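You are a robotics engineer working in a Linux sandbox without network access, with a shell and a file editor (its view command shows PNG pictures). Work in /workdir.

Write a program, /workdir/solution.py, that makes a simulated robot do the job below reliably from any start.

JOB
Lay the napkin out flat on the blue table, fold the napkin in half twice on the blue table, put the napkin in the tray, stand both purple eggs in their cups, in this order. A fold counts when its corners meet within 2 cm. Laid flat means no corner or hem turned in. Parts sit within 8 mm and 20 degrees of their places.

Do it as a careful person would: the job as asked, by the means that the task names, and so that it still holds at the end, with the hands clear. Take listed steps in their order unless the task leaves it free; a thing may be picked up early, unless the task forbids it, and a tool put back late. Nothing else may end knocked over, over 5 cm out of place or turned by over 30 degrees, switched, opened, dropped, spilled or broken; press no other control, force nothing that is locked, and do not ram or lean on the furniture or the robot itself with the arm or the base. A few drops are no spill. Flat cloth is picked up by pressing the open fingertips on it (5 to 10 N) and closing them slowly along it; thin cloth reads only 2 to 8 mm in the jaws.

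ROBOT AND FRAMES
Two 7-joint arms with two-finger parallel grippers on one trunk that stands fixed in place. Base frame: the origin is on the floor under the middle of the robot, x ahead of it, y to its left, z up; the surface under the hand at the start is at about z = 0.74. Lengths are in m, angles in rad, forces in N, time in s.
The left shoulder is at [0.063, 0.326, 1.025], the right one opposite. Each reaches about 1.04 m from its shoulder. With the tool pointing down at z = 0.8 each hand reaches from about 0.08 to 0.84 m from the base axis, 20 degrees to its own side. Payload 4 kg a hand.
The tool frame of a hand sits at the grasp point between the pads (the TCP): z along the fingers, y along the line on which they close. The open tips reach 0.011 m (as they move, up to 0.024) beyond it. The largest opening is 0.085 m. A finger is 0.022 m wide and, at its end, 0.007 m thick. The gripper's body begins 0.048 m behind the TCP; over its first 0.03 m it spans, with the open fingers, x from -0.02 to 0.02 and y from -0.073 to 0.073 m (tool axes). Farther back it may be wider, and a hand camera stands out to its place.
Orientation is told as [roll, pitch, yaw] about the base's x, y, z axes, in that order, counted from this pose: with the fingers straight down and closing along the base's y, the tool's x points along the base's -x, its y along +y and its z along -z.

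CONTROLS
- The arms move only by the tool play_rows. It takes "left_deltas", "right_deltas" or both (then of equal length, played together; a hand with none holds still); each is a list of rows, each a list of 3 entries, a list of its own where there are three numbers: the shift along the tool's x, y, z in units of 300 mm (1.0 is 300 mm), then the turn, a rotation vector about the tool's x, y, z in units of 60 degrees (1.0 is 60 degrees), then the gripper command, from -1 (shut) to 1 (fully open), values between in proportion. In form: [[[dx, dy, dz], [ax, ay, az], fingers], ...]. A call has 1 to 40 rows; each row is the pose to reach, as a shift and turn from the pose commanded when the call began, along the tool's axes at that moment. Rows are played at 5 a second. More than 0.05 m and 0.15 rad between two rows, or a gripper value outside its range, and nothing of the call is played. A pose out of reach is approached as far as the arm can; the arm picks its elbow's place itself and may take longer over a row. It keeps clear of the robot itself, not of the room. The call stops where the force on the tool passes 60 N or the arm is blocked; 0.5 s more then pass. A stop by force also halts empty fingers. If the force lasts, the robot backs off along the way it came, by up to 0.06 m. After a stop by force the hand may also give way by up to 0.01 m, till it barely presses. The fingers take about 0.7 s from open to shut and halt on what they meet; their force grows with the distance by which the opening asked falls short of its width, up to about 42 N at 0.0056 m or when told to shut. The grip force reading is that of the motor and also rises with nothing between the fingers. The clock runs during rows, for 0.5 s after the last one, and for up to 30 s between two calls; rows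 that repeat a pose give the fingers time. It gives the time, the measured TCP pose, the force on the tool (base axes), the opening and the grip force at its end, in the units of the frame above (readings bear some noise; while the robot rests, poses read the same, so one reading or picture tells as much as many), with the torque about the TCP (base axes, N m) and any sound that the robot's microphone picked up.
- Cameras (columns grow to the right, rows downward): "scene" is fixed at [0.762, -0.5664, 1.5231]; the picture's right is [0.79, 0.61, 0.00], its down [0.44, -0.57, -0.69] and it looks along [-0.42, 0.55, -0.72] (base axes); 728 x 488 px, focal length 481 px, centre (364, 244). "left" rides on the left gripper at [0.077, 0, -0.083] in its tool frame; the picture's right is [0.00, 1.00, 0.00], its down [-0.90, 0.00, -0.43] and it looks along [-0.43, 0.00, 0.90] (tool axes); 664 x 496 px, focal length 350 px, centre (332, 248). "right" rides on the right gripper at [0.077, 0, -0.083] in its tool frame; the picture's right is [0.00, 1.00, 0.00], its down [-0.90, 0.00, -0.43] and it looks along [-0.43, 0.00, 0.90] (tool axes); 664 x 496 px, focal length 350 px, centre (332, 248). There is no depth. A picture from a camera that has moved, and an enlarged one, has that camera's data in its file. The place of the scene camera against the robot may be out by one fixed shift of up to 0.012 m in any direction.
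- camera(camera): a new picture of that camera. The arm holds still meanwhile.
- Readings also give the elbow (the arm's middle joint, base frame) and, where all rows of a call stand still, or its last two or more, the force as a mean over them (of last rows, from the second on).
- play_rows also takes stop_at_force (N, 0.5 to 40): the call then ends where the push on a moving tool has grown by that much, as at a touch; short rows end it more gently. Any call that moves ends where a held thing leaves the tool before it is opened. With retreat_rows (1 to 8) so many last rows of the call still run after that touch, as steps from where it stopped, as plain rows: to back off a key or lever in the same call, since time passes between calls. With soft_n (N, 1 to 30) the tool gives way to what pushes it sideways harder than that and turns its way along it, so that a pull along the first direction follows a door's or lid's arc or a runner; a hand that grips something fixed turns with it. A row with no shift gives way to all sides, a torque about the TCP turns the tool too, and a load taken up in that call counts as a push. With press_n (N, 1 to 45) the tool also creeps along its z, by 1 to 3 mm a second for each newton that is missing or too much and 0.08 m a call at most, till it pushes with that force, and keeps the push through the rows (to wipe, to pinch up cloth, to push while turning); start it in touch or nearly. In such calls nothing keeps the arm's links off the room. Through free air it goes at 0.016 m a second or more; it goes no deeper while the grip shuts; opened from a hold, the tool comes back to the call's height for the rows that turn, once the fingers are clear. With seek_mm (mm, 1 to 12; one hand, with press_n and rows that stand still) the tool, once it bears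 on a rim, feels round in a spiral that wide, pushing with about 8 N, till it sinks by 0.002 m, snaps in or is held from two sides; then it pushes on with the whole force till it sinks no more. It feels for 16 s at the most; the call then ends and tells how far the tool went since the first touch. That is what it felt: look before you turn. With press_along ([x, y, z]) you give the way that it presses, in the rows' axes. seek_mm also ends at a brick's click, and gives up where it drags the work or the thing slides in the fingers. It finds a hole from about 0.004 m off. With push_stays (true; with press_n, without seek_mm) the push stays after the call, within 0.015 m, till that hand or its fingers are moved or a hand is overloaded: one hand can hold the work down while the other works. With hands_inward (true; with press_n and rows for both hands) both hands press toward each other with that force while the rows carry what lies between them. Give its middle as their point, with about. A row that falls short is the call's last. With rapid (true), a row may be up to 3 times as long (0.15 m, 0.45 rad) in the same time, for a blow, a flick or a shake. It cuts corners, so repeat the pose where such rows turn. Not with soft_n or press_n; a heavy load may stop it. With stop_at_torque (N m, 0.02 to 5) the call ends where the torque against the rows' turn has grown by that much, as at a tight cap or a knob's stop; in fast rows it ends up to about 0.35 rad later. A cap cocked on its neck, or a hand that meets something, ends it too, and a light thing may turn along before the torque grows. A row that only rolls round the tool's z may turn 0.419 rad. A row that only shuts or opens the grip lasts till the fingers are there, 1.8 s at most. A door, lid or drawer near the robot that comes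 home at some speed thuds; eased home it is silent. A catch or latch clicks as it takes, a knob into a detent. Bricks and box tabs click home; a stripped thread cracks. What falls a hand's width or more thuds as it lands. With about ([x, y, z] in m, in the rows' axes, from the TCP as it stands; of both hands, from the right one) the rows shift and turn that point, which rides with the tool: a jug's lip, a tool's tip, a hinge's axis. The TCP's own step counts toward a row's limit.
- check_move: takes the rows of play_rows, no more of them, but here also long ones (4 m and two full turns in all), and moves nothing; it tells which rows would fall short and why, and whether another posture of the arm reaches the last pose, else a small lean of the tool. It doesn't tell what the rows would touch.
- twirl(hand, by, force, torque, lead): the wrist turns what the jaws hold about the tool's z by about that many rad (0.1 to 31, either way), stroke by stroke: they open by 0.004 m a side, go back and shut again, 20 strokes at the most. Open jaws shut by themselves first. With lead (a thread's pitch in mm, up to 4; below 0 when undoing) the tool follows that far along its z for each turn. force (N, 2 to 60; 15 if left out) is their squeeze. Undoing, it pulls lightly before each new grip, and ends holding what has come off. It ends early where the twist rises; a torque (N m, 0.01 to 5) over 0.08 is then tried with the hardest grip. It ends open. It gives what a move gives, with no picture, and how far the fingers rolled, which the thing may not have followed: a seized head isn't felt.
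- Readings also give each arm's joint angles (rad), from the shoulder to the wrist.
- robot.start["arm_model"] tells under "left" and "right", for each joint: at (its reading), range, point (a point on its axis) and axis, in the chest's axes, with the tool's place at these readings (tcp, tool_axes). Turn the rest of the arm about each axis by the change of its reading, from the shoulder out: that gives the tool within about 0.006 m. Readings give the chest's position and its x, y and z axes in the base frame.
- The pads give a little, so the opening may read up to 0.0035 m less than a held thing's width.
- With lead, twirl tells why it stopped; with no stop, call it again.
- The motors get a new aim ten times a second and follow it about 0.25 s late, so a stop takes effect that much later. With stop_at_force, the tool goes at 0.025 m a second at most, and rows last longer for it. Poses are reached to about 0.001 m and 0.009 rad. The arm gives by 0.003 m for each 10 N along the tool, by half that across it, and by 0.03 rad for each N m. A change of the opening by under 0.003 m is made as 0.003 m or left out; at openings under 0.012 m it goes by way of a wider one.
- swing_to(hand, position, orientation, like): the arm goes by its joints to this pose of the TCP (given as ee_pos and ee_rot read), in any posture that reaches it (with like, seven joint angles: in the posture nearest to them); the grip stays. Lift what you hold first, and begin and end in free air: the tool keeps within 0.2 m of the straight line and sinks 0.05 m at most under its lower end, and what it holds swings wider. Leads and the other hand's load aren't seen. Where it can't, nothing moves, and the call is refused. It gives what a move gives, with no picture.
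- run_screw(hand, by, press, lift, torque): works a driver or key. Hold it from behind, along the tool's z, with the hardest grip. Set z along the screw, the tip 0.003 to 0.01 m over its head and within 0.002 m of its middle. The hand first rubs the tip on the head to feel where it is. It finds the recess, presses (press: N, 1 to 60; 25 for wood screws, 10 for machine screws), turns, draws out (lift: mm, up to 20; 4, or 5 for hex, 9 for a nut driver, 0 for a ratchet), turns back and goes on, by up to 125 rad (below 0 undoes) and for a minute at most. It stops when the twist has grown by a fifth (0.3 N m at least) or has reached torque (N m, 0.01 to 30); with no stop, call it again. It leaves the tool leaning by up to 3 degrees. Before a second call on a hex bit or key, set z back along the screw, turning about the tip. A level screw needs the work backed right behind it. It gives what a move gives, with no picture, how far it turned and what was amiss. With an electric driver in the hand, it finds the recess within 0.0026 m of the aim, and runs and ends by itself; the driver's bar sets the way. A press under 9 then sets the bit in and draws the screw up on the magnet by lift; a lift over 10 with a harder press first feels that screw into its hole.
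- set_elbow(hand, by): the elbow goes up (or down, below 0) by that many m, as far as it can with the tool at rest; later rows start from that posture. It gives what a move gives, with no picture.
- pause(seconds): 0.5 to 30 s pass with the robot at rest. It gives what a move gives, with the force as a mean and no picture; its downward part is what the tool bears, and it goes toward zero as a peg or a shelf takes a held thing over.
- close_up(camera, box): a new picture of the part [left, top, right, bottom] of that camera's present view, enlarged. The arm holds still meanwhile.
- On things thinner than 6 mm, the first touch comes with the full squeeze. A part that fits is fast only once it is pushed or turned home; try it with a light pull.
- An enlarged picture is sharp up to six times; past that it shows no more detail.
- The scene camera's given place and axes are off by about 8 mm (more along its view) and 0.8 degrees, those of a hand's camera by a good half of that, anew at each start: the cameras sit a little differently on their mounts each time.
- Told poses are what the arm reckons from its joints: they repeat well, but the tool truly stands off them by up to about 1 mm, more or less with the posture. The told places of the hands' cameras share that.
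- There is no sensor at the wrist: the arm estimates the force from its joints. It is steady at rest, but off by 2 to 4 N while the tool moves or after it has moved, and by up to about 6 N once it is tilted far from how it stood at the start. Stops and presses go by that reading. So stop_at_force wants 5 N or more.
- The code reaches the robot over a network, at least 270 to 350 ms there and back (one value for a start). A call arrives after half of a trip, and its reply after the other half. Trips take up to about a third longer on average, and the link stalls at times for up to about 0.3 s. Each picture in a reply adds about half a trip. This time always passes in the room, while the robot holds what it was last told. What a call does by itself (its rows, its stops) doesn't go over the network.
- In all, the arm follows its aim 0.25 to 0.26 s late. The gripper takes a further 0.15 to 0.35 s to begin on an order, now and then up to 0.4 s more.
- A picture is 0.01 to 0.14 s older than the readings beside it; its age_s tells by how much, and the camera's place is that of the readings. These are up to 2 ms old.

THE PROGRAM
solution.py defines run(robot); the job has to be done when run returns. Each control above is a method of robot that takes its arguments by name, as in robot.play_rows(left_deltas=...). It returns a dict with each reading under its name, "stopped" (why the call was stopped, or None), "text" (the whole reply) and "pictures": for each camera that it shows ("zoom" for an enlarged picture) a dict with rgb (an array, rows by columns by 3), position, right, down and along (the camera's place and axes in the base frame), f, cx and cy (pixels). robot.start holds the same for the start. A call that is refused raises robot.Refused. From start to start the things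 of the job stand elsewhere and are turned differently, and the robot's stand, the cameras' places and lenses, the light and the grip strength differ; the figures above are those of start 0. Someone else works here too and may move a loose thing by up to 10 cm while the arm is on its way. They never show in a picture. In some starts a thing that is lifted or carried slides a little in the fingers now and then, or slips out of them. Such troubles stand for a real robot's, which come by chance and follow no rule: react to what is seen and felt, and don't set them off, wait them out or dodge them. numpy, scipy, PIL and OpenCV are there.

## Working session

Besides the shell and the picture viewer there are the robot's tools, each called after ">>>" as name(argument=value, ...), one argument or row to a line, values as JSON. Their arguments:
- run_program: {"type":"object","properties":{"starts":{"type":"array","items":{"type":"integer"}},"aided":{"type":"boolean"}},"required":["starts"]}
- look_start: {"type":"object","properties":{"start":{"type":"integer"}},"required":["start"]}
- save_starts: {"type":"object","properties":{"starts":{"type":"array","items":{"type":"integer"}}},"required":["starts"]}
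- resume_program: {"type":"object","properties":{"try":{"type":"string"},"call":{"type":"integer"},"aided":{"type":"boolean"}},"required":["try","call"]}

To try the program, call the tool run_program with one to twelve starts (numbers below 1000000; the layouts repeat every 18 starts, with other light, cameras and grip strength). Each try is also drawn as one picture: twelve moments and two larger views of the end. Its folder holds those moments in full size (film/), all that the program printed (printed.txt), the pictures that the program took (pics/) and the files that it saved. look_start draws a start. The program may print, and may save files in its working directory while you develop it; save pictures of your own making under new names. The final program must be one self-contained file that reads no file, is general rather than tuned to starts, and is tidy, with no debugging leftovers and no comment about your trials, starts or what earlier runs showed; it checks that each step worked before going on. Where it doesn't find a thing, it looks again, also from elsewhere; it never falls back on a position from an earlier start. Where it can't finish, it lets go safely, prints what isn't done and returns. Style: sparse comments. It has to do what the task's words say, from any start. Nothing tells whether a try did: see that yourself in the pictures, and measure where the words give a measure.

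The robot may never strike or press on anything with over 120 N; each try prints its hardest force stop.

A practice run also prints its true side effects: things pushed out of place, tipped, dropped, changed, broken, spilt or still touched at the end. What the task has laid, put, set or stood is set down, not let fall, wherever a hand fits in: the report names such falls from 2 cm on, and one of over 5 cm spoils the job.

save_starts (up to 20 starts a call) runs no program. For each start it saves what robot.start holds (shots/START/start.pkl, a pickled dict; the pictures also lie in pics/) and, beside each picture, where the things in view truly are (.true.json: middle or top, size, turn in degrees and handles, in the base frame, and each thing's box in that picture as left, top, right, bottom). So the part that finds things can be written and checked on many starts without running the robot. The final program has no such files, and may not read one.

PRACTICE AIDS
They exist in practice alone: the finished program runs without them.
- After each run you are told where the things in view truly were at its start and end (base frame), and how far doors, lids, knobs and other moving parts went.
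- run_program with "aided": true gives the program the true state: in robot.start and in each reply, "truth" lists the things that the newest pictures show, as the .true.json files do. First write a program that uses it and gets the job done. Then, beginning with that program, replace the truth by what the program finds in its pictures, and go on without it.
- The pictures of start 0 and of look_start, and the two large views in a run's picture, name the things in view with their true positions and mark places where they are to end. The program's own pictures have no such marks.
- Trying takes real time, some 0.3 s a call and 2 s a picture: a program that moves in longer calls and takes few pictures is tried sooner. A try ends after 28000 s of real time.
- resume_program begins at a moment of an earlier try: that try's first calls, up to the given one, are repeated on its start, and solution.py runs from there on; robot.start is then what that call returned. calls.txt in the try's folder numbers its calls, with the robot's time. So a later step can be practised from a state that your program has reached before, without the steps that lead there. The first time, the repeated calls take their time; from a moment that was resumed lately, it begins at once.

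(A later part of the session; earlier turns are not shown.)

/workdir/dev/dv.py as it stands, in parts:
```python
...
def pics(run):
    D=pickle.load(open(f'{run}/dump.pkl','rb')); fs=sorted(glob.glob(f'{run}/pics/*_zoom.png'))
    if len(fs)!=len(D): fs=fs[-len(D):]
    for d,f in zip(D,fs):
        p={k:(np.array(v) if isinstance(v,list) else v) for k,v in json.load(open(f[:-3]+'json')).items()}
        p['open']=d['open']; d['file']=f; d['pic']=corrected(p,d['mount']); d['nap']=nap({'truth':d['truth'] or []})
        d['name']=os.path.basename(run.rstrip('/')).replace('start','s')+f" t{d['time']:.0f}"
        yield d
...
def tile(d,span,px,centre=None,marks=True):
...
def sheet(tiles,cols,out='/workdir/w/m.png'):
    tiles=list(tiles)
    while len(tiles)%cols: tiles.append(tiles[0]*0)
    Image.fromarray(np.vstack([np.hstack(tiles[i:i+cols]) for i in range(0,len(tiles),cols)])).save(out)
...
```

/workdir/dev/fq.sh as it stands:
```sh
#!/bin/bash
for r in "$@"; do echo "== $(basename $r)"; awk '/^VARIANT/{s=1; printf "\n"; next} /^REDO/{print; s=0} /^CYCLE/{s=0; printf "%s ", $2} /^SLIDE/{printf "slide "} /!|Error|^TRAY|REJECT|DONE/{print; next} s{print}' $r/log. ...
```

>>> run_program(
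  starts=[27,33,39,35,34,26,20,23,28,30,36,37],
  aided=true,
)

```text
start 27: the program ran to its end; ended at 211 s after 72 calls; force stops 0; side effects: none; picture: runs/079_start27/film.png
truly, at the start (base frame, m): napkin middle [0.484, 0.236, 0.755], its own corners [[0.448, 0.221, 0.741], [0.393, 0.289, 0.745], [0.506, 0.329, 0.741], [0.594, 0.114, 0.741]], 32% lying open; blue table top [0.547, 0.398, 0.74], turned 90.0 degrees; breakfast tray top [0.402, -0.08, 0.745], turned -90.0 degrees; purple egg middle [0.264, -0.277, 0.761], turned 26.0 degrees; purple egg middle [0.595, -0.292, 0.761], turned 42.0 degrees; double egg cup middle [0.525, -0.08, 0.76], turned 90.0 degrees; tray middle [0.402, -0.08, 0.75], turned -90.0 degrees; green iced cake middle [0.367, 0.6, 0.752], turned -175.0 degrees; drying stand middle [0.437, -0.265, 0.747], turned -180.0 degrees; pink cake box right back ear middle [0.488, 0.692, 0.741], turned to 0.0 degrees (shut 90.0, open 0.0); pink cake box right lid wing middle [0.574, 0.702, 0.741], turned to 0.0 degrees (shut 90.0, open 0.0); pink cake box right side middle [0.4, 0.692, 0.741], turned to 0.0 degrees (shut 90.0, open 0.0); pink cake box right front ear middle [0.31, 0.692, 0.741], turned to -0.0 degrees (shut 90.0, open 0.0); pink cake box lid middle [0.572, 0.8, 0.741], turned to -0.0 degrees (shut 90.0, open 0.0); pink cake box back wall middle [0.489, 0.8, 0.741], turned to -0.0 degrees (shut 90.0, open 0.0); pink cake box lid flap middle [0.65, 0.8, 0.741], turned to 0.0 degrees (shut 90.0, open 0.0)
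truly, at the end (base frame, m): napkin middle [0.385, 0.361, 0.743], its own corners [[0.307, 0.451, 0.742], [0.295, 0.438, 0.742], [0.294, 0.438, 0.741], [0.298, 0.441, 0.742]], 26% lying open; blue table top [0.547, 0.398, 0.74], turned 90.0 degrees; breakfast tray top [0.402, -0.08, 0.745], turned -90.0 degrees; purple egg middle [0.264, -0.277, 0.761], turned 26.0 degrees; purple egg middle [0.595, -0.292, 0.761], turned 42.0 degrees; tray middle [0.402, -0.08, 0.75], turned -90.0 degrees; double egg cup middle [0.525, -0.08, 0.76], turned 90.0 degrees; drying stand middle [0.437, -0.265, 0.747], turned -180.0 degrees
truly, parts that move: pink cake box right back ear turns from 90 (shut) to 0 (open) degrees: 0 at the start, 0 to 0 on the way, 0 at the end; pink cake box right lid wing turns from 90 (shut) to 0 (open) degrees: 0 at the start, 0 to 0 on the way, 0 at the end; pink cake box right side turns from 90 (shut) to 0 (open) degrees: 0 at the start, 0 to 0 on the way, 0 at the end; pink cake box right front ear turns from 90 (shut) to 0 (open) degrees: -0 at the start, -0 to -0 on the way, -0 at the end; pink cake box lid turns from 90 (shut) to 0 (open) degrees: -0 at the start, -0 to -0 on the way, -0 at the end; pink cake box back wall turns from 90 (shut) to 0 (open) degrees: -0 at the start, -0 to -0 on the way, -0 at the end; pink cake box lid flap turns from 90 (shut) to 0 (open) degrees: 0 at the start, 0 to 0 on the way, 0 at the end; pink cake box front wall turns from 90 (shut) to 0 (open) degrees: -0 at the start, -0 to -0 on the way, -0 at the end

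start 33: the program ran to its end; ended at 274 s after 93 calls; force stops 0; side effects: none; picture: runs/079_start33/film.png
truly, at the start (base frame, m): napkin middle [0.662, 0.328, 0.759], its own corners [[0.63, 0.313, 0.741], [0.563, 0.351, 0.741], [0.654, 0.423, 0.741], [0.798, 0.253, 0.741]], 28% lying open; blue table top [0.697, 0.398, 0.74], turned 90.0 degrees; breakfast tray top [0.552, -0.08, 0.745], turned -90.0 degrees; purple egg middle [0.423, -0.273, 0.761], turned 0.0 degrees; purple egg middle [0.777, -0.271, 0.761], turned 17.0 degrees; green iced cake middle [0.517, 0.6, 0.752], turned -175.0 degrees
truly, at the end (base frame, m): napkin middle [0.488, 0.368, 0.744], its own corners [[0.411, 0.469, 0.755], [0.391, 0.429, 0.742], [0.391, 0.433, 0.741], [0.43, 0.4, 0.75]], 27% lying open; blue table top [0.697, 0.398, 0.74], turned 90.0 degrees; breakfast tray top [0.552, -0.08, 0.745], turned -90.0 degrees; purple egg middle [0.423, -0.273, 0.761], turned 0.0 degrees; purple egg middle [0.777, -0.271, 0.761], turned 17.0 degrees; tray middle [0.552, -0.08, 0.75], turned -90.0 degrees; drying stand middle [0.587, -0.265, 0.747], turned -180.0 degrees; double egg cup middle [0.675, -0.08, 0.76], turned 90.0 degrees
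truly, parts that move: pink cake box right back ear turns from 90 (shut) to 0 (open) degrees: 0 at the start, 0 to 0 on the way, 0 at the end; pink cake box right side turns from 90 (shut) to 0 (open) degrees: 0 at the start, 0 to 0 on the way, 0 at the end; pink cake box right lid wing turns from 90 (shut) to 0 (open) degrees: 0 at the start, 0 to 0 on the way, 0 at the end; pink cake box right front ear turns from 90 (shut) to 0 (open) degrees: -0 at the start, -0 to -0 on the way, -0 at the end; pink cake box back wall turns from 90 (shut) to 0 (open) degrees: -0 at the start, -0 to -0 on the way, -0 at the end; pink cake box lid turns from 90 (shut) to 0 (open) degrees: -0 at the start, -0 to -0 on the way, -0 at the end; pink cake box lid flap turns from 90 (shut) to 0 (open) degrees: 0 at the start, 0 to 0 on the way, 0 at the end; pink cake box wall top turns from 90 (shut) to 0 (open) degrees: -0 at the start, -0 to -0 on the way, -0 at the end

start 39: the program ran to its end; ended at 208 s after 72 calls; force stops 0; side effects: none; picture: runs/079_start39/film.png
truly, at the start (base frame, m): napkin middle [0.646, 0.212, 0.756], its own corners [[0.609, 0.199, 0.741], [0.552, 0.261, 0.751], [0.631, 0.321, 0.741], [0.769, 0.108, 0.742]], 32% lying open; blue table top [0.697, 0.348, 0.74], turned 90.0 degrees; breakfast tray top [0.552, -0.13, 0.745], turned -90.0 degrees; purple egg middle [0.442, -0.31, 0.761], turned -150.0 degrees; purple egg middle [0.77, -0.296, 0.761], turned 133.0 degrees
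truly, at the end (base frame, m): napkin middle [0.484, 0.321, 0.743], its own corners [[0.4, 0.423, 0.741], [0.394, 0.383, 0.742], [0.396, 0.387, 0.741], [0.49, 0.322, 0.744]], 28% lying open; blue table top [0.697, 0.348, 0.74], turned 90.0 degrees; breakfast tray top [0.552, -0.13, 0.745], turned -90.0 degrees; purple egg middle [0.442, -0.31, 0.761], turned -150.0 degrees; purple egg middle [0.77, -0.296, 0.761], turned 133.0 degrees; tray middle [0.552, -0.13, 0.75], turned -90.0 degrees; drying stand middle [0.587, -0.315, 0.747], turned -180.0 degrees; double egg cup middle [0.675, -0.13, 0.76], turned 90.0 degrees
truly, parts that move: pink cake box right back ear turns from 90 (shut) to 0 (open) degrees: 0 at the start, 0 to 0 on the way, 0 at the end; pink cake box right side turns from 90 (shut) to 0 (open) degrees: 0 at the start, 0 to 0 on the way, 0 at the end; pink cake box right lid wing turns from 90 (shut) to 0 (open) degrees: 0 at the start, 0 to 0 on the way, 0 at the end; pink cake box right front ear turns from 90 (shut) to 0 (open) degrees: -0 at the start, -0 to -0 on the way, -0 at the end; pink cake box lid turns from 90 (shut) to 0 (open) degrees: -0 at the start, -0 to -0 on the way, -0 at the end; pink cake box lid flap turns from 90 (shut) to 0 (open) degrees: 0 at the start, 0 to 0 on the way, 0 at the end

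start 35: the program ran to its end; ended at 235 s after 85 calls; force stops 0; side effects: none; picture: runs/079_start35/film.png
truly, at the start (base frame, m): napkin middle [0.564, 0.164, 0.757], its own corners [[0.535, 0.14, 0.741], [0.455, 0.169, 0.751], [0.535, 0.283, 0.741], [0.733, 0.122, 0.741]], 34% lying open; blue table top [0.697, 0.248, 0.74], turned 90.0 degrees; breakfast tray top [0.552, -0.23, 0.745], turned -90.0 degrees; purple egg middle [0.463, -0.431, 0.761], turned -137.0 degrees; purple egg middle [0.654, -0.402, 0.775], turned 89.0 degrees; tray middle [0.552, -0.23, 0.75], turned -90.0 degrees; green iced cake middle [0.517, 0.45, 0.752], turned -175.0 degrees; drying stand middle [0.62, -0.402, 0.747], turned 179.0 degrees; double egg cup middle [0.675, -0.23, 0.76], turned 90.0 degrees
truly, at the end (base frame, m): napkin middle [0.468, 0.222, 0.743], its own corners [[0.367, 0.321, 0.741], [0.38, 0.286, 0.742], [0.378, 0.289, 0.741], [0.506, 0.186, 0.747]], 28% lying open; blue table top [0.697, 0.248, 0.74], turned 90.0 degrees; breakfast tray top [0.552, -0.23, 0.745], turned -90.0 degrees; purple egg middle [0.463, -0.431, 0.761], turned -137.0 degrees; purple egg middle [0.654, -0.402, 0.775], turned 89.0 degrees; tray middle [0.552, -0.23, 0.75], turned -90.0 degrees; drying stand middle [0.62, -0.402, 0.747], turned 179.0 degrees; double egg cup middle [0.675, -0.23, 0.76], turned 90.0 degrees
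truly, parts that move: pink cake box right front ear turns from 90 (shut) to 0 (open) degrees: -0 at the start, -0 to -0 on the way, -0 at the end; pink cake box right side turns from 90 (shut) to 0 (open) degrees: 0 at the start, 0 to 0 on the way, 0 at the end; pink cake box right back ear turns from 90 (shut) to 0 (open) degrees: 0 at the start, 0 to 0 on the way, 0 at the end; pink cake box right lid wing turns from 90 (shut) to 0 (open) degrees: 0 at the start, 0 to 0 on the way, 0 at the end; pink cake box front wall turns from 90 (shut) to 0 (open) degrees: -0 at the start, -0 to -0 on the way, -0 at the end; pink cake box inner wall turns from 90 (shut) to 0 (open) degrees: 0 at the start, 0 to 0 on the way, 0 at the end

start 34: the program ran to its end; ended at 208 s after 72 calls; force stops 0; side effects: none; picture: runs/079_start34/film.png
truly, at the start (base frame, m): napkin middle [0.508, 0.107, 0.756], its own corners [[0.49, 0.076, 0.74], [0.428, 0.056, 0.745], [0.402, 0.193, 0.741], [0.671, 0.115, 0.742]], 36% lying open; blue table top [0.547, 0.198, 0.74], turned 90.0 degrees; breakfast tray top [0.402, -0.28, 0.745], turned -90.0 degrees; purple egg middle [0.355, -0.54, 0.761], turned -165.0 degrees; purple egg middle [0.527, -0.501, 0.775], turned 89.0 degrees; double egg cup middle [0.525, -0.28, 0.76], turned 90.0 degrees; drying stand middle [0.493, -0.501, 0.747], turned 179.0 degrees; tray middle [0.402, -0.28, 0.75], turned -90.0 degrees; green iced cake middle [0.367, 0.4, 0.752], turned -175.0 degrees
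truly, at the end (base frame, m): napkin middle [0.376, 0.157, 0.744], its own corners [[0.309, 0.255, 0.747], [0.291, 0.234, 0.744], [0.291, 0.242, 0.743], [0.297, 0.238, 0.746]], 26% lying open; blue table top [0.547, 0.198, 0.74], turned 90.0 degrees; breakfast tray top [0.402, -0.28, 0.745], turned -90.0 degrees; purple egg middle [0.355, -0.54, 0.761], turned -165.0 degrees; purple egg middle [0.527, -0.501, 0.775], turned 89.0 degrees; tray middle [0.402, -0.28, 0.75], turned -90.0 degrees; double egg cup middle [0.525, -0.28, 0.76], turned 90.0 degrees; drying stand middle [0.493, -0.501, 0.747], turned 179.0 degrees
truly, parts that move: pink cake box right back ear turns from 90 (shut) to 0 (open) degrees: 0 at the start, 0 to 0 on the way, 0 at the end; pink cake box right side turns from 90 (shut) to 0 (open) degrees: 0 at the start, 0 to 0 on the way, 0 at the end; pink cake box right front ear turns from 90 (shut) to 0 (open) degrees: -0 at the start, -0 to -0 on the way, -0 at the end; pink cake box right lid wing turns from 90 (shut) to 0 (open) degrees: 0 at the start, 0 to 0 on the way, 0 at the end; pink cake box front wall turns from 90 (shut) to 0 (open) degrees: -0 at the start, -0 to -0 on the way, -0 at the end; pink cake box back wall turns from 90 (shut) to 0 (open) degrees: -0 at the start, -0 to -0 on the way, -0 at the end; pink cake box lid turns from 90 (shut) to 0 (open) degrees: -0 at the start, -0 to -0 on the way, -0 at the end; pink cake box inner wall turns from 90 (shut) to 0 (open) degrees: 0 at the start, 0 to 0 on the way, 0 at the end

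start 26: the program ran to its end; ended at 227 s after 84 calls; force stops 0; side effects: none; picture: runs/079_start26/film.png
truly, at the start (base frame, m): napkin middle [0.644, 0.104, 0.758], its own corners [[0.614, 0.079, 0.741], [0.556, 0.111, 0.785], [0.623, 0.203, 0.741], [0.796, 0.065, 0.741]], 34% lying open; blue table top [0.647, 0.198, 0.74], turned 90.0 degrees; breakfast tray top [0.502, -0.28, 0.745], turned -90.0 degrees; purple egg middle [0.443, -0.467, 0.775], turned 90.0 degrees; purple egg middle [0.778, -0.415, 0.761], turned 90.0 degrees; green iced cake middle [0.467, 0.4, 0.752], turned -175.0 degrees; drying stand middle [0.477, -0.467, 0.747], turned -180.0 degrees
truly, at the end (base frame, m): napkin middle [0.431, 0.174, 0.743], its own corners [[0.346, 0.269, 0.741], [0.341, 0.237, 0.742], [0.341, 0.24, 0.741], [0.363, 0.273, 0.743]], 27% lying open; blue table top [0.647, 0.198, 0.74], turned 90.0 degrees; breakfast tray top [0.502, -0.28, 0.745], turned -90.0 degrees; purple egg middle [0.443, -0.467, 0.775], turned 90.0 degrees; purple egg middle [0.778, -0.415, 0.761], turned 90.0 degrees; tray middle [0.502, -0.28, 0.75], turned -90.0 degrees; drying stand middle [0.477, -0.467, 0.747], turned -180.0 degrees; double egg cup middle [0.625, -0.28, 0.76], turned 90.0 degrees
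truly, parts that move: pink cake box right front ear turns from 90 (shut) to 0 (open) degrees: -0 at the start, -0 to -0 on the way, -0 at the end; pink cake box right side turns from 90 (shut) to 0 (open) degrees: 0 at the start, 0 to 0 on the way, 0 at the end; pink cake box right back ear turns from 90 (shut) to 0 (open) degrees: 0 at the start, 0 to 0 on the way, 0 at the end; pink cake box right lid wing turns from 90 (shut) to 0 (open) degrees: 0 at the start, 0 to 0 on the way, 0 at the end; pink cake box back wall turns from 90 (shut) to 0 (open) degrees: -0 at the start, -0 to -0 on the way, -0 at the end; pink cake box lid turns from 90 (shut) to 0 (open) degrees: -0 at the start, -0 to -0 on the way, -0 at the end; pink cake box lid flap turns from 90 (shut) to 0 (open) degrees: 0 at the start, 0 to 0 on the way, 0 at the end; pink cake box front wall turns from 90 (shut) to 0 (open) degrees: -0 at the start, -0 to -0 on the way, -0 at the end

start 20: the program ran to its end; ended at 201 s after 72 calls; force stops 0; side effects: none; picture: runs/079_start20/film.png
truly, at the start (base frame, m): napkin middle [0.42, 0.152, 0.759], its own corners [[0.364, 0.134, 0.741], [0.317, 0.146, 0.758], [0.375, 0.243, 0.741], [0.597, 0.137, 0.741]], 29% lying open; blue table top [0.547, 0.248, 0.74], turned 90.0 degrees; breakfast tray top [0.402, -0.23, 0.745], turned -90.0 degrees; purple egg middle [0.417, -0.407, 0.775], turned 88.0 degrees; purple egg middle [0.484, -0.41, 0.775], turned 88.0 degrees; double egg cup middle [0.525, -0.23, 0.76], turned 90.0 degrees; tray middle [0.402, -0.23, 0.75], turned -90.0 degrees; drying stand middle [0.451, -0.408, 0.747], turned 178.0 degrees; green iced cake middle [0.367, 0.45, 0.752], turned -175.0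 degrees
truly, at the end (base frame, m): napkin middle [0.382, 0.21, 0.743], its own corners [[0.304, 0.311, 0.741], [0.291, 0.278, 0.744], [0.292, 0.282, 0.741], [0.38, 0.21, 0.744]], 27% lying open; blue table top [0.547, 0.248, 0.74], turned 90.0 degrees; breakfast tray top [0.402, -0.23, 0.745], turned -90.0 degrees; purple egg middle [0.417, -0.407, 0.775], turned 88.0 degrees; purple egg middle [0.484, -0.41, 0.775], turned 88.0 degrees; tray middle [0.402, -0.23, 0.75], turned -90.0 degrees; double egg cup middle [0.525, -0.23, 0.76], turned 90.0 degrees; drying stand middle [0.451, -0.408, 0.747], turned 178.0 degrees
truly, parts that move: pink cake box right back ear turns from 90 (shut) to 0 (open) degrees: 0 at the start, 0 to 0 on the way, 0 at the end; pink cake box right side turns from 90 (shut) to 0 (open) degrees: 0 at the start, 0 to 0 on the way, 0 at the end; pink cake box right front ear turns from 90 (shut) to 0 (open) degrees: -0 at the start, -0 to -0 on the way, -0 at the end; pink cake box right lid wing turns from 90 (shut) to 0 (open) degrees: 0 at the start, 0 to 0 on the way, 0 at the end; pink cake box back wall turns from 90 (shut) to 0 (open) degrees: -0 at the start, -0 to -0 on the way, -0 at the end; pink cake box front wall turns from 90 (shut) to 0 (open) degrees: -0 at the start, -0 to -0 on the way, -0 at the end; pink cake box wall top turns from 90 (shut) to 0 (open) degrees: -0 at the start, -0 to -0 on the way, -0 at the end; pink cake box lid flap turns from 90 (shut) to 0 (open) degrees: 0 at the start, 0 to 0 on the way, 0 at the end

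start 23: the program ran to its end; ended at 350 s after 122 calls; force stops 0; side effects: none; picture: runs/079_start23/film.png
truly, at the start (base frame, m): napkin middle [0.564, 0.33, 0.757], its own corners [[0.537, 0.293, 0.741], [0.465, 0.333, 0.766], [0.503, 0.449, 0.741], [0.707, 0.273, 0.741]], 32% lying open; blue table top [0.597, 0.348, 0.74], turned 90.0 degrees; breakfast tray top [0.452, -0.13, 0.745], turned -90.0 degrees; purple egg middle [0.4, -0.347, 0.761], turned -173.0 degrees; purple egg middle [0.607, -0.322, 0.775], turned 83.0 degrees; tray middle [0.452, -0.13, 0.75], turned -90.0 degrees; double egg cup middle [0.575, -0.13, 0.76], turned 90.0 degrees; drying stand middle [0.573, -0.318, 0.747], turned 173.0 degrees; green iced cake middle [0.417, 0.55, 0.752], turned -175.0 degrees
truly, at the end (base frame, m): napkin middle [0.546, 0.169, 0.741], its own corners [[0.367, -0.004, 0.741], [0.376, 0.348, 0.741], [0.728, 0.341, 0.741], [0.67, 0.004, 0.743]], 97% lying open; blue table top [0.597, 0.348, 0.74], turned 90.0 degrees; breakfast tray top [0.452, -0.13, 0.745], turned -90.0 degrees; purple egg middle [0.4, -0.347, 0.761], turned -173.0 degrees; purple egg middle [0.607, -0.322, 0.775], turned 83.0 degrees; tray middle [0.452, -0.13, 0.75], turned -90.0 degrees; double egg cup middle [0.575, -0.13, 0.76], turned 90.0 degrees; drying stand middle [0.573, -0.318, 0.747], turned 173.0 degrees
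truly, parts that move: pink cake box right side turns from 90 (shut) to 0 (open) degrees: 0 at the start, 0 to 0 on the way, 0 at the end; pink cake box right back ear turns from 90 (shut) to 0 (open) degrees: 0 at the start, 0 to 0 on the way, 0 at the end; pink cake box right front ear turns from 90 (shut) to 0 (open) degrees: -0 at the start, -0 to -0 on the way, -0 at the end; pink cake box right lid wing turns from 90 (shut) to 0 (open) degrees: 0 at the start, 0 to 0 on the way, 0 at the end; pink cake box back wall turns from 90 (shut) to 0 (open) degrees: -0 at the start, -0 to -0 on the way, -0 at the end; pink cake box front wall turns from 90 (shut) to 0 (open) degrees: -0 at the start, -0 to -0 on the way, -0 at the end; pink cake box lid turns from 90 (shut) to 0 (open) degrees: -0 at the start, -0 to -0 on the way, -0 at the end; pink cake box lid flap turns from 90 (shut) to 0 (open) degrees: 0 at the start, 0 to 0 on the way, 0 at the end

start 28: the program ran to its end; ended at 225 s after 81 calls; force stops 0; side effects: none; picture: runs/079_start28/film.png
truly, at the start (base frame, m): napkin middle [0.544, 0.262, 0.756], its own corners [[0.505, 0.252, 0.741], [0.444, 0.294, 0.748], [0.549, 0.363, 0.741], [0.69, 0.18, 0.743]], 33% lying open; blue table top [0.547, 0.348, 0.74], turned 90.0 degrees; breakfast tray top [0.402, -0.13, 0.745], turned -90.0 degrees; purple egg middle [0.353, -0.31, 0.775], turned 70.0 degrees; purple egg middle [0.65, -0.268, 0.761], turned 25.0 degrees; double egg cup middle [0.525, -0.13, 0.76], turned 90.0 degrees; tray middle [0.402, -0.13, 0.75], turned -90.0 degrees; drying stand middle [0.384, -0.322, 0.747], turned 160.0 degrees; green iced cake middle [0.367, 0.55, 0.752], turned -175.0 degrees
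truly, at the end (base frame, m): napkin middle [0.381, 0.318, 0.743], its own corners [[0.286, 0.405, 0.741], [0.288, 0.373, 0.742], [0.286, 0.375, 0.741], [0.288, 0.388, 0.756]], 27% lying open; blue table top [0.547, 0.348, 0.74], turned 90.0 degrees; breakfast tray top [0.402, -0.13, 0.745], turned -90.0 degrees; purple egg middle [0.353, -0.31, 0.775], turned 70.0 degrees; purple egg middle [0.65, -0.268, 0.761], turned 25.0 degrees; tray middle [0.402, -0.13, 0.75], turned -90.0 degrees; double egg cup middle [0.525, -0.13, 0.76], turned 90.0 degrees; drying stand middle [0.384, -0.322, 0.747], turned 160.0 degrees
truly, parts that move: pink cake box right back ear turns from 90 (shut) to 0 (open) degrees: 0 at the start, 0 to 0 on the way, 0 at the end; pink cake box right lid wing turns from 90 (shut) to 0 (open) degrees: 0 at the start, 0 to 0 on the way, 0 at the end; pink cake box right side turns from 90 (shut) to 0 (open) degrees: 0 at the start, 0 to 0 on the way, 0 at the end; pink cake box right front ear turns from 90 (shut) to 0 (open) degrees: -0 at the start, -0 to -0 on the way, -0 at the end; pink cake box lid turns from 90 (shut) to 0 (open) degrees: -0 at the start, -0 to -0 on the way, -0 at the end; pink cake box back wall turns from 90 (shut) to 0 (open) degrees: -0 at the start, -0 to -0 on the way, -0 at the end; pink cake box lid flap turns from 90 (shut) to 0 (open) degrees: 0 at the start, 0 to 0 on the way, 0 at the end; pink cake box front wall turns from 90 (shut) to 0 (open) degrees: -0 at the start, -0 to -0 on the way, -0 at the end

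start 30: the program ran to its end; ended at 235 s after 80 calls; force stops 0; side effects: none; picture: runs/079_start30/film.png
truly, at the start (base frame, m): napkin middle [0.517, 0.199, 0.758], its own corners [[0.492, 0.151, 0.741], [0.405, 0.19, 0.751], [0.485, 0.29, 0.74], [0.679, 0.183, 0.741]], 30% lying open; blue table top [0.547, 0.298, 0.74], turned 90.0 degrees; breakfast tray top [0.402, -0.18, 0.745], turned -90.0 degrees; purple egg middle [0.627, -0.377, 0.761], turned 65.0 degrees; purple egg middle [0.32, -0.406, 0.761], turned -14.0 degrees; double egg cup middle [0.525, -0.18, 0.76], turned 90.0 degrees; tray middle [0.402, -0.18, 0.75], turned -90.0 degrees; drying stand middle [0.437, -0.365, 0.747], turned -180.0 degrees; green iced cake middle [0.367, 0.5, 0.752], turned -175.0 degrees; pink cake box right back ear middle [0.488, 0.592, 0.741], turned to 0.0 degrees (shut 90.0, open 0.0); pink cake box right side middle [0.4, 0.592, 0.741], turned to 0.0 degrees (shut 90.0, open 0.0); pink cake box right lid wing middle [0.574, 0.602, 0.741], turned to 0.0 degrees (shut 90.0, open 0.0)
truly, at the end (base frame, m): napkin middle [0.38, 0.266, 0.743], its own corners [[0.304, 0.367, 0.743], [0.29, 0.332, 0.748], [0.288, 0.335, 0.741], [0.297, 0.348, 0.745]], 27% lying open; blue table top [0.547, 0.298, 0.74], turned 90.0 degrees; breakfast tray top [0.402, -0.18, 0.745], turned -90.0 degrees; purple egg middle [0.627, -0.377, 0.761], turned 65.0 degrees; purple egg middle [0.32, -0.406, 0.761], turned -14.0 degrees; tray middle [0.402, -0.18, 0.75], turned -90.0 degrees; double egg cup middle [0.525, -0.18, 0.76], turned 90.0 degrees; drying stand middle [0.437, -0.365, 0.747], turned -180.0 degrees
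truly, parts that move: pink cake box right back ear turns from 90 (shut) to 0 (open) degrees: 0 at the start, 0 to 0 on the way, 0 at the end; pink cake box right side turns from 90 (shut) to 0 (open) degrees: 0 at the start, 0 to 0 on the way, 0 at the end; pink cake box right lid wing turns from 90 (shut) to 0 (open) degrees: 0 at the start, 0 to 0 on the way, 0 at the end; pink cake box right front ear turns from 90 (shut) to 0 (open) degrees: -0 at the start, -0 to -0 on the way, -0 at the end; pink cake box lid turns from 90 (shut) to 0 (open) degrees: -0 at the start, -0 to -0 on the way, -0 at the end; pink cake box lid flap turns from 90 (shut) to 0 (open) degrees: 0 at the start, 0 to 0 on the way, 0 at the end; pink cake box inner wall turns from 90 (shut) to 0 (open) degrees: 0 at the start, 0 to 0 on the way, 0 at the end

start 36: the program ran to its end; ended at 248 s after 87 calls; force stops 0; side effects: none; picture: runs/079_start36/film.png
truly, at the start (base frame, m): napkin middle [0.569, 0.157, 0.756], its own corners [[0.532, 0.149, 0.741], [0.465, 0.186, 0.754], [0.565, 0.277, 0.741], [0.7, 0.075, 0.741]], 31% lying open; blue table top [0.597, 0.298, 0.74], turned 90.0 degrees; breakfast tray top [0.452, -0.18, 0.745], turned -90.0 degrees; purple egg middle [0.382, -0.395, 0.775], turned 90.0 degrees; purple egg middle [0.45, -0.395, 0.775], turned 90.0 degrees; double egg cup middle [0.575, -0.18, 0.76], turned 90.0 degrees; tray middle [0.452, -0.18, 0.75], turned -90.0 degrees; drying stand middle [0.416, -0.395, 0.747], turned 180.0 degrees; green iced cake middle [0.417, 0.5, 0.752], turned -175.0 degrees
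truly, at the end (base frame, m): napkin middle [0.382, 0.257, 0.743], its own corners [[0.3, 0.342, 0.757], [0.296, 0.335, 0.741], [0.294, 0.335, 0.742], [0.303, 0.349, 0.741]], 26% lying open; blue table top [0.597, 0.298, 0.74], turned 90.0 degrees; breakfast tray top [0.452, -0.18, 0.745], turned -90.0 degrees; purple egg middle [0.382, -0.395, 0.775], turned 90.0 degrees; purple egg middle [0.45, -0.395, 0.775], turned 90.0 degrees; tray middle [0.452, -0.18, 0.75], turned -90.0 degrees; double egg cup middle [0.575, -0.18, 0.76], turned 90.0 degrees; drying stand middle [0.416, -0.395, 0.747], turned 180.0 degrees
truly, parts that move: pink cake box right side turns from 90 (shut) to 0 (open) degrees: 0 at the start, 0 to 0 on the way, 0 at the end; pink cake box right back ear turns from 90 (shut) to 0 (open) degrees: 0 at the start, 0 to 0 on the way, 0 at the end; pink cake box right lid wing turns from 90 (shut) to 0 (open) degrees: 0 at the start, 0 to 0 on the way, 0 at the end; pink cake box right front ear turns from 90 (shut) to 0 (open) degrees: -0 at the start, -0 to -0 on the way, -0 at the end; pink cake box back wall turns from 90 (shut) to 0 (open) degrees: -0 at the start, -0 to -0 on the way, -0 at the end; pink cake box lid turns from 90 (shut) to 0 (open) degrees: -0 at the start, -0 to -0 on the way, -0 at the end; pink cake box lid flap turns from 90 (shut) to 0 (open) degrees: 0 at the start, 0 to 0 on the way, 0 at the end

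start 37: the program ran to its end; ended at 199 s after 74 calls; force stops 0; side effects: none; picture: runs/079_start37/film.png
truly, at the start (base frame, m): napkin middle [0.592, 0.152, 0.757], its own corners [[0.576, 0.114, 0.741], [0.488, 0.175, 0.751], [0.522, 0.257, 0.741], [0.732, 0.102, 0.741]], 31% lying open; blue table top [0.597, 0.248, 0.74], turned 90.0 degrees; breakfast tray top [0.452, -0.23, 0.745], turned -90.0 degrees; purple egg middle [0.346, -0.41, 0.761], turned 173.0 degrees; purple egg middle [0.666, -0.392, 0.761], turned 59.0 degrees; drying stand middle [0.487, -0.415, 0.747], turned -180.0 degrees; green iced cake middle [0.417, 0.45, 0.752], turned -175.0 degrees
truly, at the end (base frame, m): napkin middle [0.381, 0.22, 0.743], its own corners [[0.3, 0.326, 0.741], [0.292, 0.283, 0.742], [0.291, 0.281, 0.741], [0.297, 0.313, 0.741]], 28% lying open; blue table top [0.597, 0.248, 0.74], turned 90.0 degrees; breakfast tray top [0.452, -0.23, 0.745], turned -90.0 degrees; purple egg middle [0.346, -0.41, 0.761], turned 173.0 degrees; purple egg middle [0.666, -0.392, 0.761], turned 59.0 degrees; tray middle [0.452, -0.23, 0.75], turned -90.0 degrees; double egg cup middle [0.575, -0.23, 0.76], turned 90.0 degrees; drying stand middle [0.487, -0.415, 0.747], turned -180.0 degrees
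truly, parts that move: pink cake box right side turns from 90 (shut) to 0 (open) degrees: 0 at the start, 0 to 0 on the way, 0 at the end; pink cake box right back ear turns from 90 (shut) to 0 (open) degrees: 0 at the start, 0 to 0 on the way, 0 at the end; pink cake box right front ear turns from 90 (shut) to 0 (open) degrees: -0 at the start, -0 to -0 on the way, -0 at the end; pink cake box right lid wing turns from 90 (shut) to 0 (open) degrees: 0 at the start, 0 to 0 on the way, 0 at the end; pink cake box back wall turns from 90 (shut) to 0 (open) degrees: -0 at the start, -0 to -0 on the way, -0 at the end; pink cake box lid turns from 90 (shut) to 0 (open) degrees: -0 at the start, -0 to -0 on the way, -0 at the end; pink cake box front wall turns from 90 (shut) to 0 (open) degrees: -0 at the start, -0 to -0 on the way, -0 at the end; pink cake box lid flap turns from 90 (shut) to 0 (open) degrees: 0 at the start, 0 to 0 on the way, 0 at the end
```

```bash
cd /workdir/dev && F='^w|@(carried|look|lifted|opened|swept)|FOLD|corner|missed|lost|!|Error|TRAY|REDO|REJECT|pinch' ./fq.sh ../runs/079_* | cut -c1-170 | sed -E 's/ B \[[^]]*\] \[[^]]*\]//'
```

```text
== 079_start20

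w1 
  pinch 117.4 [(l -0.01,-0 0.002),(r -0,-0 0.002)]
  @look [2,-5,-8] [2,-3,-2] FOLD 142.8 0.51 gap [4,10]  l 179 4 0.99 [4,-5]  r 180 4 0.99 [4,1]
  pinch 153.1 [(l -0.17,-0.03 0.0026),(r 0.38,-0.03 0.0033)]
  @lifted [-294,-39,78] [-305,-49,62] [0.0026,0.0023]
  @carried [-48,-13,9] [-52,-74,26] [0.0033,0.0023]
  @opened [16,-8,6] [-80,-84,6]
  @swept [19,-12,1] [-82,-86,2]
  @swept [29,-12,0] [-72,-88,3]
  @look [29,-12,0] [-72,-88,3] FOLD 200 0.27 gap 126  l [182,179,194,181] 12 0.59 False
== 079_start23

w1 w1 w-1 w-1 
== 079_start26

w1 w-1 
  pinch 146.5 [(l -0,0 0.0023),(r 0,0 0.0021)]
  @look [1,-5,-1] [3,-1,-8] FOLD 171.2 0.5 gap [5,9]  l 179 5 0.95 [4,-4]  r 178 1 0.96 [2,1]
  pinch 182.2 [(l -0.17,-0.03 0.008),(r 0.38,-0.04 0.0061)]
  @lifted [-298,-34,79] [-270,-34,86] [0.0036,0.0053]
  @carried [-43,-8,13] [-33,-32,10] [0.0036,0.0053]
  @opened [13,-11,13] [-9,-30,5]
  @swept [29,-7,5] [21,-30,5]
  @swept [29,-5,0] [33,-22,2]
  @look [29,-5,0] [33,-22,2] FOLD 226.8 0.27 gap 42  l [196,184,190,181] 8 0.97 [15,-27]
== 079_start27

w1 
  pinch 123.2 [(l 0,0 0.002),(r -0.01,-0 0.002)]
  @look [2,0,-2] [2,-1,0] FOLD 149.8 0.5 gap [2,3]  l 177 2 0.98 [2,-1]  r 180 5 0.98 [5,1]
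  pinch 160.8 [(l -0.17,-0.04 0.0056),(r 0.39,-0.03 0.0033)]
  @lifted [-281,-18,95] [-298,-27,88] [0.0023,0.0033]
  @carried [-34,-5,15] [-49,-25,39] [0.0023,0.0033]
  @opened [12,-13,9] [-6,-2,8]
  @swept [12,-14,9] [-5,-3,6]
  @swept [13,-13,1] [2,-4,1]
  @look [13,-13,1] [3,-4,1] FOLD 210 0.26 gap 18  l [180,179,178,179] 7 0.98 [3,-5]
== 079_start28

w1 
  pinch 116.2 [(l -0,-0 0.0019),(r -0,-0 0.0019)]
  @look [2,-1,-1] [2,-4,-8] FOLD 142.6 0.51 gap [2,9]  l 178 3 0.98 [3,-2]  r 180 2 0.98 [3,0]
  pinch 152.9 [(l -0.17,-0.03 0.0056),(r 0.38,-0.03 0.0029)]
  missed 0.0019 0.0024
  @look [-339,-22,5] [-351,-44,0] FOLD 166.7 0.49 gap [3,26]  l 179 2 0.98 [2,-4]  r 180 13 0.4 False
  pinch 177 [(l -0.17,-0.05 0.0076),(r 0.38,0.01 0.0024)]
  @lifted [-267,-10,74] [-253,-32,59] [0.0024,0.0024]
   ! 184.6 left hand out of reach,approached as far as the arm can: row 14 (row 14: the arm would meet the other arm; short by 0.007 m and 0 rad)
  @carried [-57,-11,14] [-50,-42,12] [0.0024,0.0024]
  @opened [-69,-12,18] [-60,-43,13]
  @swept [28,-1,4] [-10,-26,22]
  @swept [29,-1,1] [23,-18,76]
  @look [30,-1,0] [13,-2,15] FOLD 224.8 0.27 gap 32  l [192,178,191,182] 3 0.93 [1,-6]
== 079_start30

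w1 
  pinch 126.6 [(l -0,-0 0.0025),(r 0,0.01 0.0021)]
  @look [2,-4,-10] [3,-4,-3] FOLD 153.4 0.5 gap [6,11]  l 178 4 0.99 [2,-5]  r 179 5 0.99 [4,2]
  pinch 164.4 [(l -0.17,-0.04 0.0021),(r 0.38,-0.04 0.0025)]
  missed 0.0021 0.0025
  @look [-354,-10,0] [-339,-8,0] FOLD 175.5 0.49 gap [11,15]  l 178 4 0.99 [1,-6]  r 179 5 0.87 [6,-2]
  pinch 186.7 [(l -0.18,-0.04 0.004),(r 0.37,-0.03 0.0029)]
  @lifted [-265,-14,80] [-260,-12,84] [0.0036,0.0029]
  @carried [-52,-20,11] [-46,-18,16] [0.0036,0.0029]
  @opened [-68,-15,13] [-63,-20,16]
  @swept [31,-16,3] [9,-14,10]
  @swept [32,-16,2] [11,-9,7]
  @look [32,-16,2] [13,-9,4] FOLD 233.9 0.27 gap 38  l [185,178,195,179] 16 0.97 [10,-14]
== 079_start33

w1 w-1 
  pinch 161.1 [(l 0,0 0.0019),(r -0,-0.05 0.0019)]
   ! 180.2 right hand out of reach,approached as far as the arm can: row 6 (row 6: joint 4 at its end (1 is at the shoulder); short by 0.012 m and 0 rad)
   ! 182.6 right hand out of reach,approached as far as the arm can: row 5 (row 5: joint 4 at its end (1 is at the shoulder); short by 0.021 m and 0 rad)
  @look [0,-4,-1] [3,-2,-2] FOLD 187 0.5 gap [4,4]  l 178 3 0.99 [1,-4]  r 179 5 0.99 [5,2]
  pinch 198 [(l -0.37,-0.04 0.0067),(r 0.18,-0.04 0.0055)]
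  missed 0.0019 0.0031
  @look [-336,-54,1] [-346,-54,0] FOLD 212.7 0.46 gap [5,10]  l 180 3 0.98 [2,-6]  r 173 30 0.42 False
  pinch 223.6 [(l -0.41,-0.04 0.0024),(r 0.14,-0.03 0.0072)]
  @lifted [-245,-25,91] [-262,-50,74] [0.0024,0.0031]
  @carried [-36,-33,22] [-53,-58,8] [0.0024,0.0031]
  @opened [-70,-55,23] [-46,-51,14]
  @swept [-66,-61,19] [-37,-48,10]
  @swept [-39,-46,10] [-34,-37,6]
  @look [36,-21,14] [-34,-38,9] FOLD 273.4 0.27 gap 72  l [185,181,201,182] 23 0.05 False
== 079_start34

w1 
  pinch 123.5 [(l -0.01,0 0.0019),(r -0,-0 0.0019)]
  @look [-1,-8,-1] [3,-5,-5] FOLD 149.4 0.5 gap [8,8]  l 178 4 0.99 [4,-9]  r 179 6 0.98 [6,2]
  pinch 159.8 [(l -0.17,-0.04 0.0057),(r 0.38,-0.04 0.0046)]
  @lifted [-266,-29,95] [-235,-22,86] [0.0027,0.0015]
  @carried [-42,-27,34] [-33,-14,24] [0.0027,0.0015]
  @opened [9,-19,9] [-9,-9,3]
  @swept [11,-19,8] [-9,-10,0]
  @swept [13,-18,4] [-4,-7,4]
  @look [13,-18,4] [-4,-6,3] FOLD 206.8 0.26 gap 28  l [176,178,185,182] 12 0.93 [4,-14]
== 079_start35

w1 
  pinch 119.7 [(l -0,-0 0.0059),(r -0,-0 0.0019)]
  @look [1,-4,-1] [0,-4,-4] FOLD 145.8 0.5 gap [4,6]  l 179 3 0.98 [4,-5]  r 180 3 0.98 [4,1]
  pinch 156.3 [(l -0.17,-0.03 0.0067),(r 0.38,-0.04 0.003)]
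  missed 0.0019 0.0022
  @look [-326,-34,8] [-350,-48,7] FOLD 173.2 0.49 gap [4,28]  l 179 1 0.97 [3,-4]  r 184 20 0.59 False
  pinch 185.1 [(l -0.21,-0.08 0.0107),(r 0.32,0.03 0.0059)]
  @lifted [-249,-6,88] [-317,-91,4] [0.0107,0.0033]
  @carried [-35,-11,25] [-126,-125,18] [0.0107,0.0033]
  @opened [-30,-1,1] [-132,-125,18]
  @swept [-28,-4,1] [-94,-135,11]
  @swept [33,8,0] [-114,-120,5]
  @look [33,8,0] [-114,-119,6] FOLD 234.5 0.28 gap 194  l [192,190,193,178] 1 0.59 False
== 079_start36

w1 w-1T 
  pinch 164.2 [(l -0,-0 0.0019),(r 0,-0 0.0019)]
  @look [0,2,0] [6,2,-12] FOLD 190.4 0.51 gap [2,14]  l 177 2 0.98 [1,-1]  r 181 5 0.9 [5,3]
  pinch 200.8 [(l -0.17,-0.03 0.0053),(r 0.37,-0.04 0.0036)]
  @lifted [-279,-26,98] [-288,-38,66] [0.0048,0.0036]
  @carried [-39,-25,38] [-55,-16,4] [0.0048,0.0036]
  @opened [11,-11,0] [1,-7,22]
  @swept [11,-11,0] [2,-7,21]
  @swept [13,-8,0] [6,-5,19]
  @look [14,-7,0] [7,-4,16] FOLD 247.7 0.26 gap 18  l [182,179,179,181] 3 0.99 [3,-2]
== 079_start37

w1 
  pinch 116 [(l 0,0.01 0.002),(r -0,-0 0.002)]
  @look [1,1,-2] [0,0,-4] FOLD 141.3 0.5 gap [2,4]  l 176 2 0.98 [2,-1]  r 180 3 0.98 [5,2]
  pinch 152.1 [(l -0.18,-0.04 0.0028),(r 0.39,-0.03 0.0032)]
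  @lifted [-263,-31,108] [-270,-32,99] [0.0028,0.0032]
  @carried [-39,-34,40] [-41,-44,39] [0.0028,0.0032]
  @opened [25,-11,9] [6,-12,7]
  @swept [25,-12,8] [7,-11,7]
  @swept [45,-8,0] [32,-6,2]
  @look [45,-9,0] [32,-6,0] FOLD 198.1 0.28 gap 46  l [188,181,205,177] 8 0.98 [4,-15]
== 079_start39

w1 
  pinch 124.8 [(l 0,-0 0.002),(r -0,0.01 0.002)]
   ! 143.4 right hand out of reach,approached as far as the arm can: row 6 (row 6: joint 4 at its end (1 is at the shoulder); short by 0.008 m and 0 rad)
   ! 145.8 right hand out of reach,approached as far as the arm can: row 4 (row 4: joint 4 at its end (1 is at the shoulder); short by 0.011 m and 0 rad)
  @look [-3,-4,-1] [3,-3,-3] FOLD 150.2 0.5 gap [5,5]  l 176 2 0.98 [1,-3]  r 179 4 0.99 [4,1]
  pinch 160.7 [(l -0.29,-0.04 0.0047),(r 0.26,-0.04 0.0047)]
  @lifted [-296,-33,82] [-277,-73,31] [0.0031,0.0047]
  @carried [-48,-9,5] [-67,-93,2] [0.0035,0.0043]
  @opened [9,-5,9] [-75,-98,3]
  @swept [9,-5,7] [-76,-97,3]
  @swept [37,-4,0] [-64,-96,3]
  @look [36,-4,0] [-64,-95,3] FOLD 207.6 0.28 gap 135  l [195,176,197,181] 4 0.47 False
```

```bash
cd /workdir/dev && cat > t35.py <<'E'
from dv import *
T=[]
for r in sys.argv[1:]:
    ds=[d for d in pics(r)]
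    i=[k for k,d in enumerate(ds) if d['tag']=='lifted']
    if not i: continue
    i=i[0]; aft=[d for d in ds[i:] if d['tag']=='folded'][:1]
    row=[]
    for d in ds[i:i+5]:
        row.append(cv2.resize(np.array(Image.open(d['file']).convert('RGB')),(267,200),interpolation=cv2.INTER_AREA))
    for d in aft: row.append(tile(d,0.26,200,np.array(d['nap']['centre'][:2])))
    T.append(np.hstack(row))
sheet(T,1)
E
python t35.py ../runs/079_start{27,39,35,20,26,37,28}
```

```text
(no output)
```

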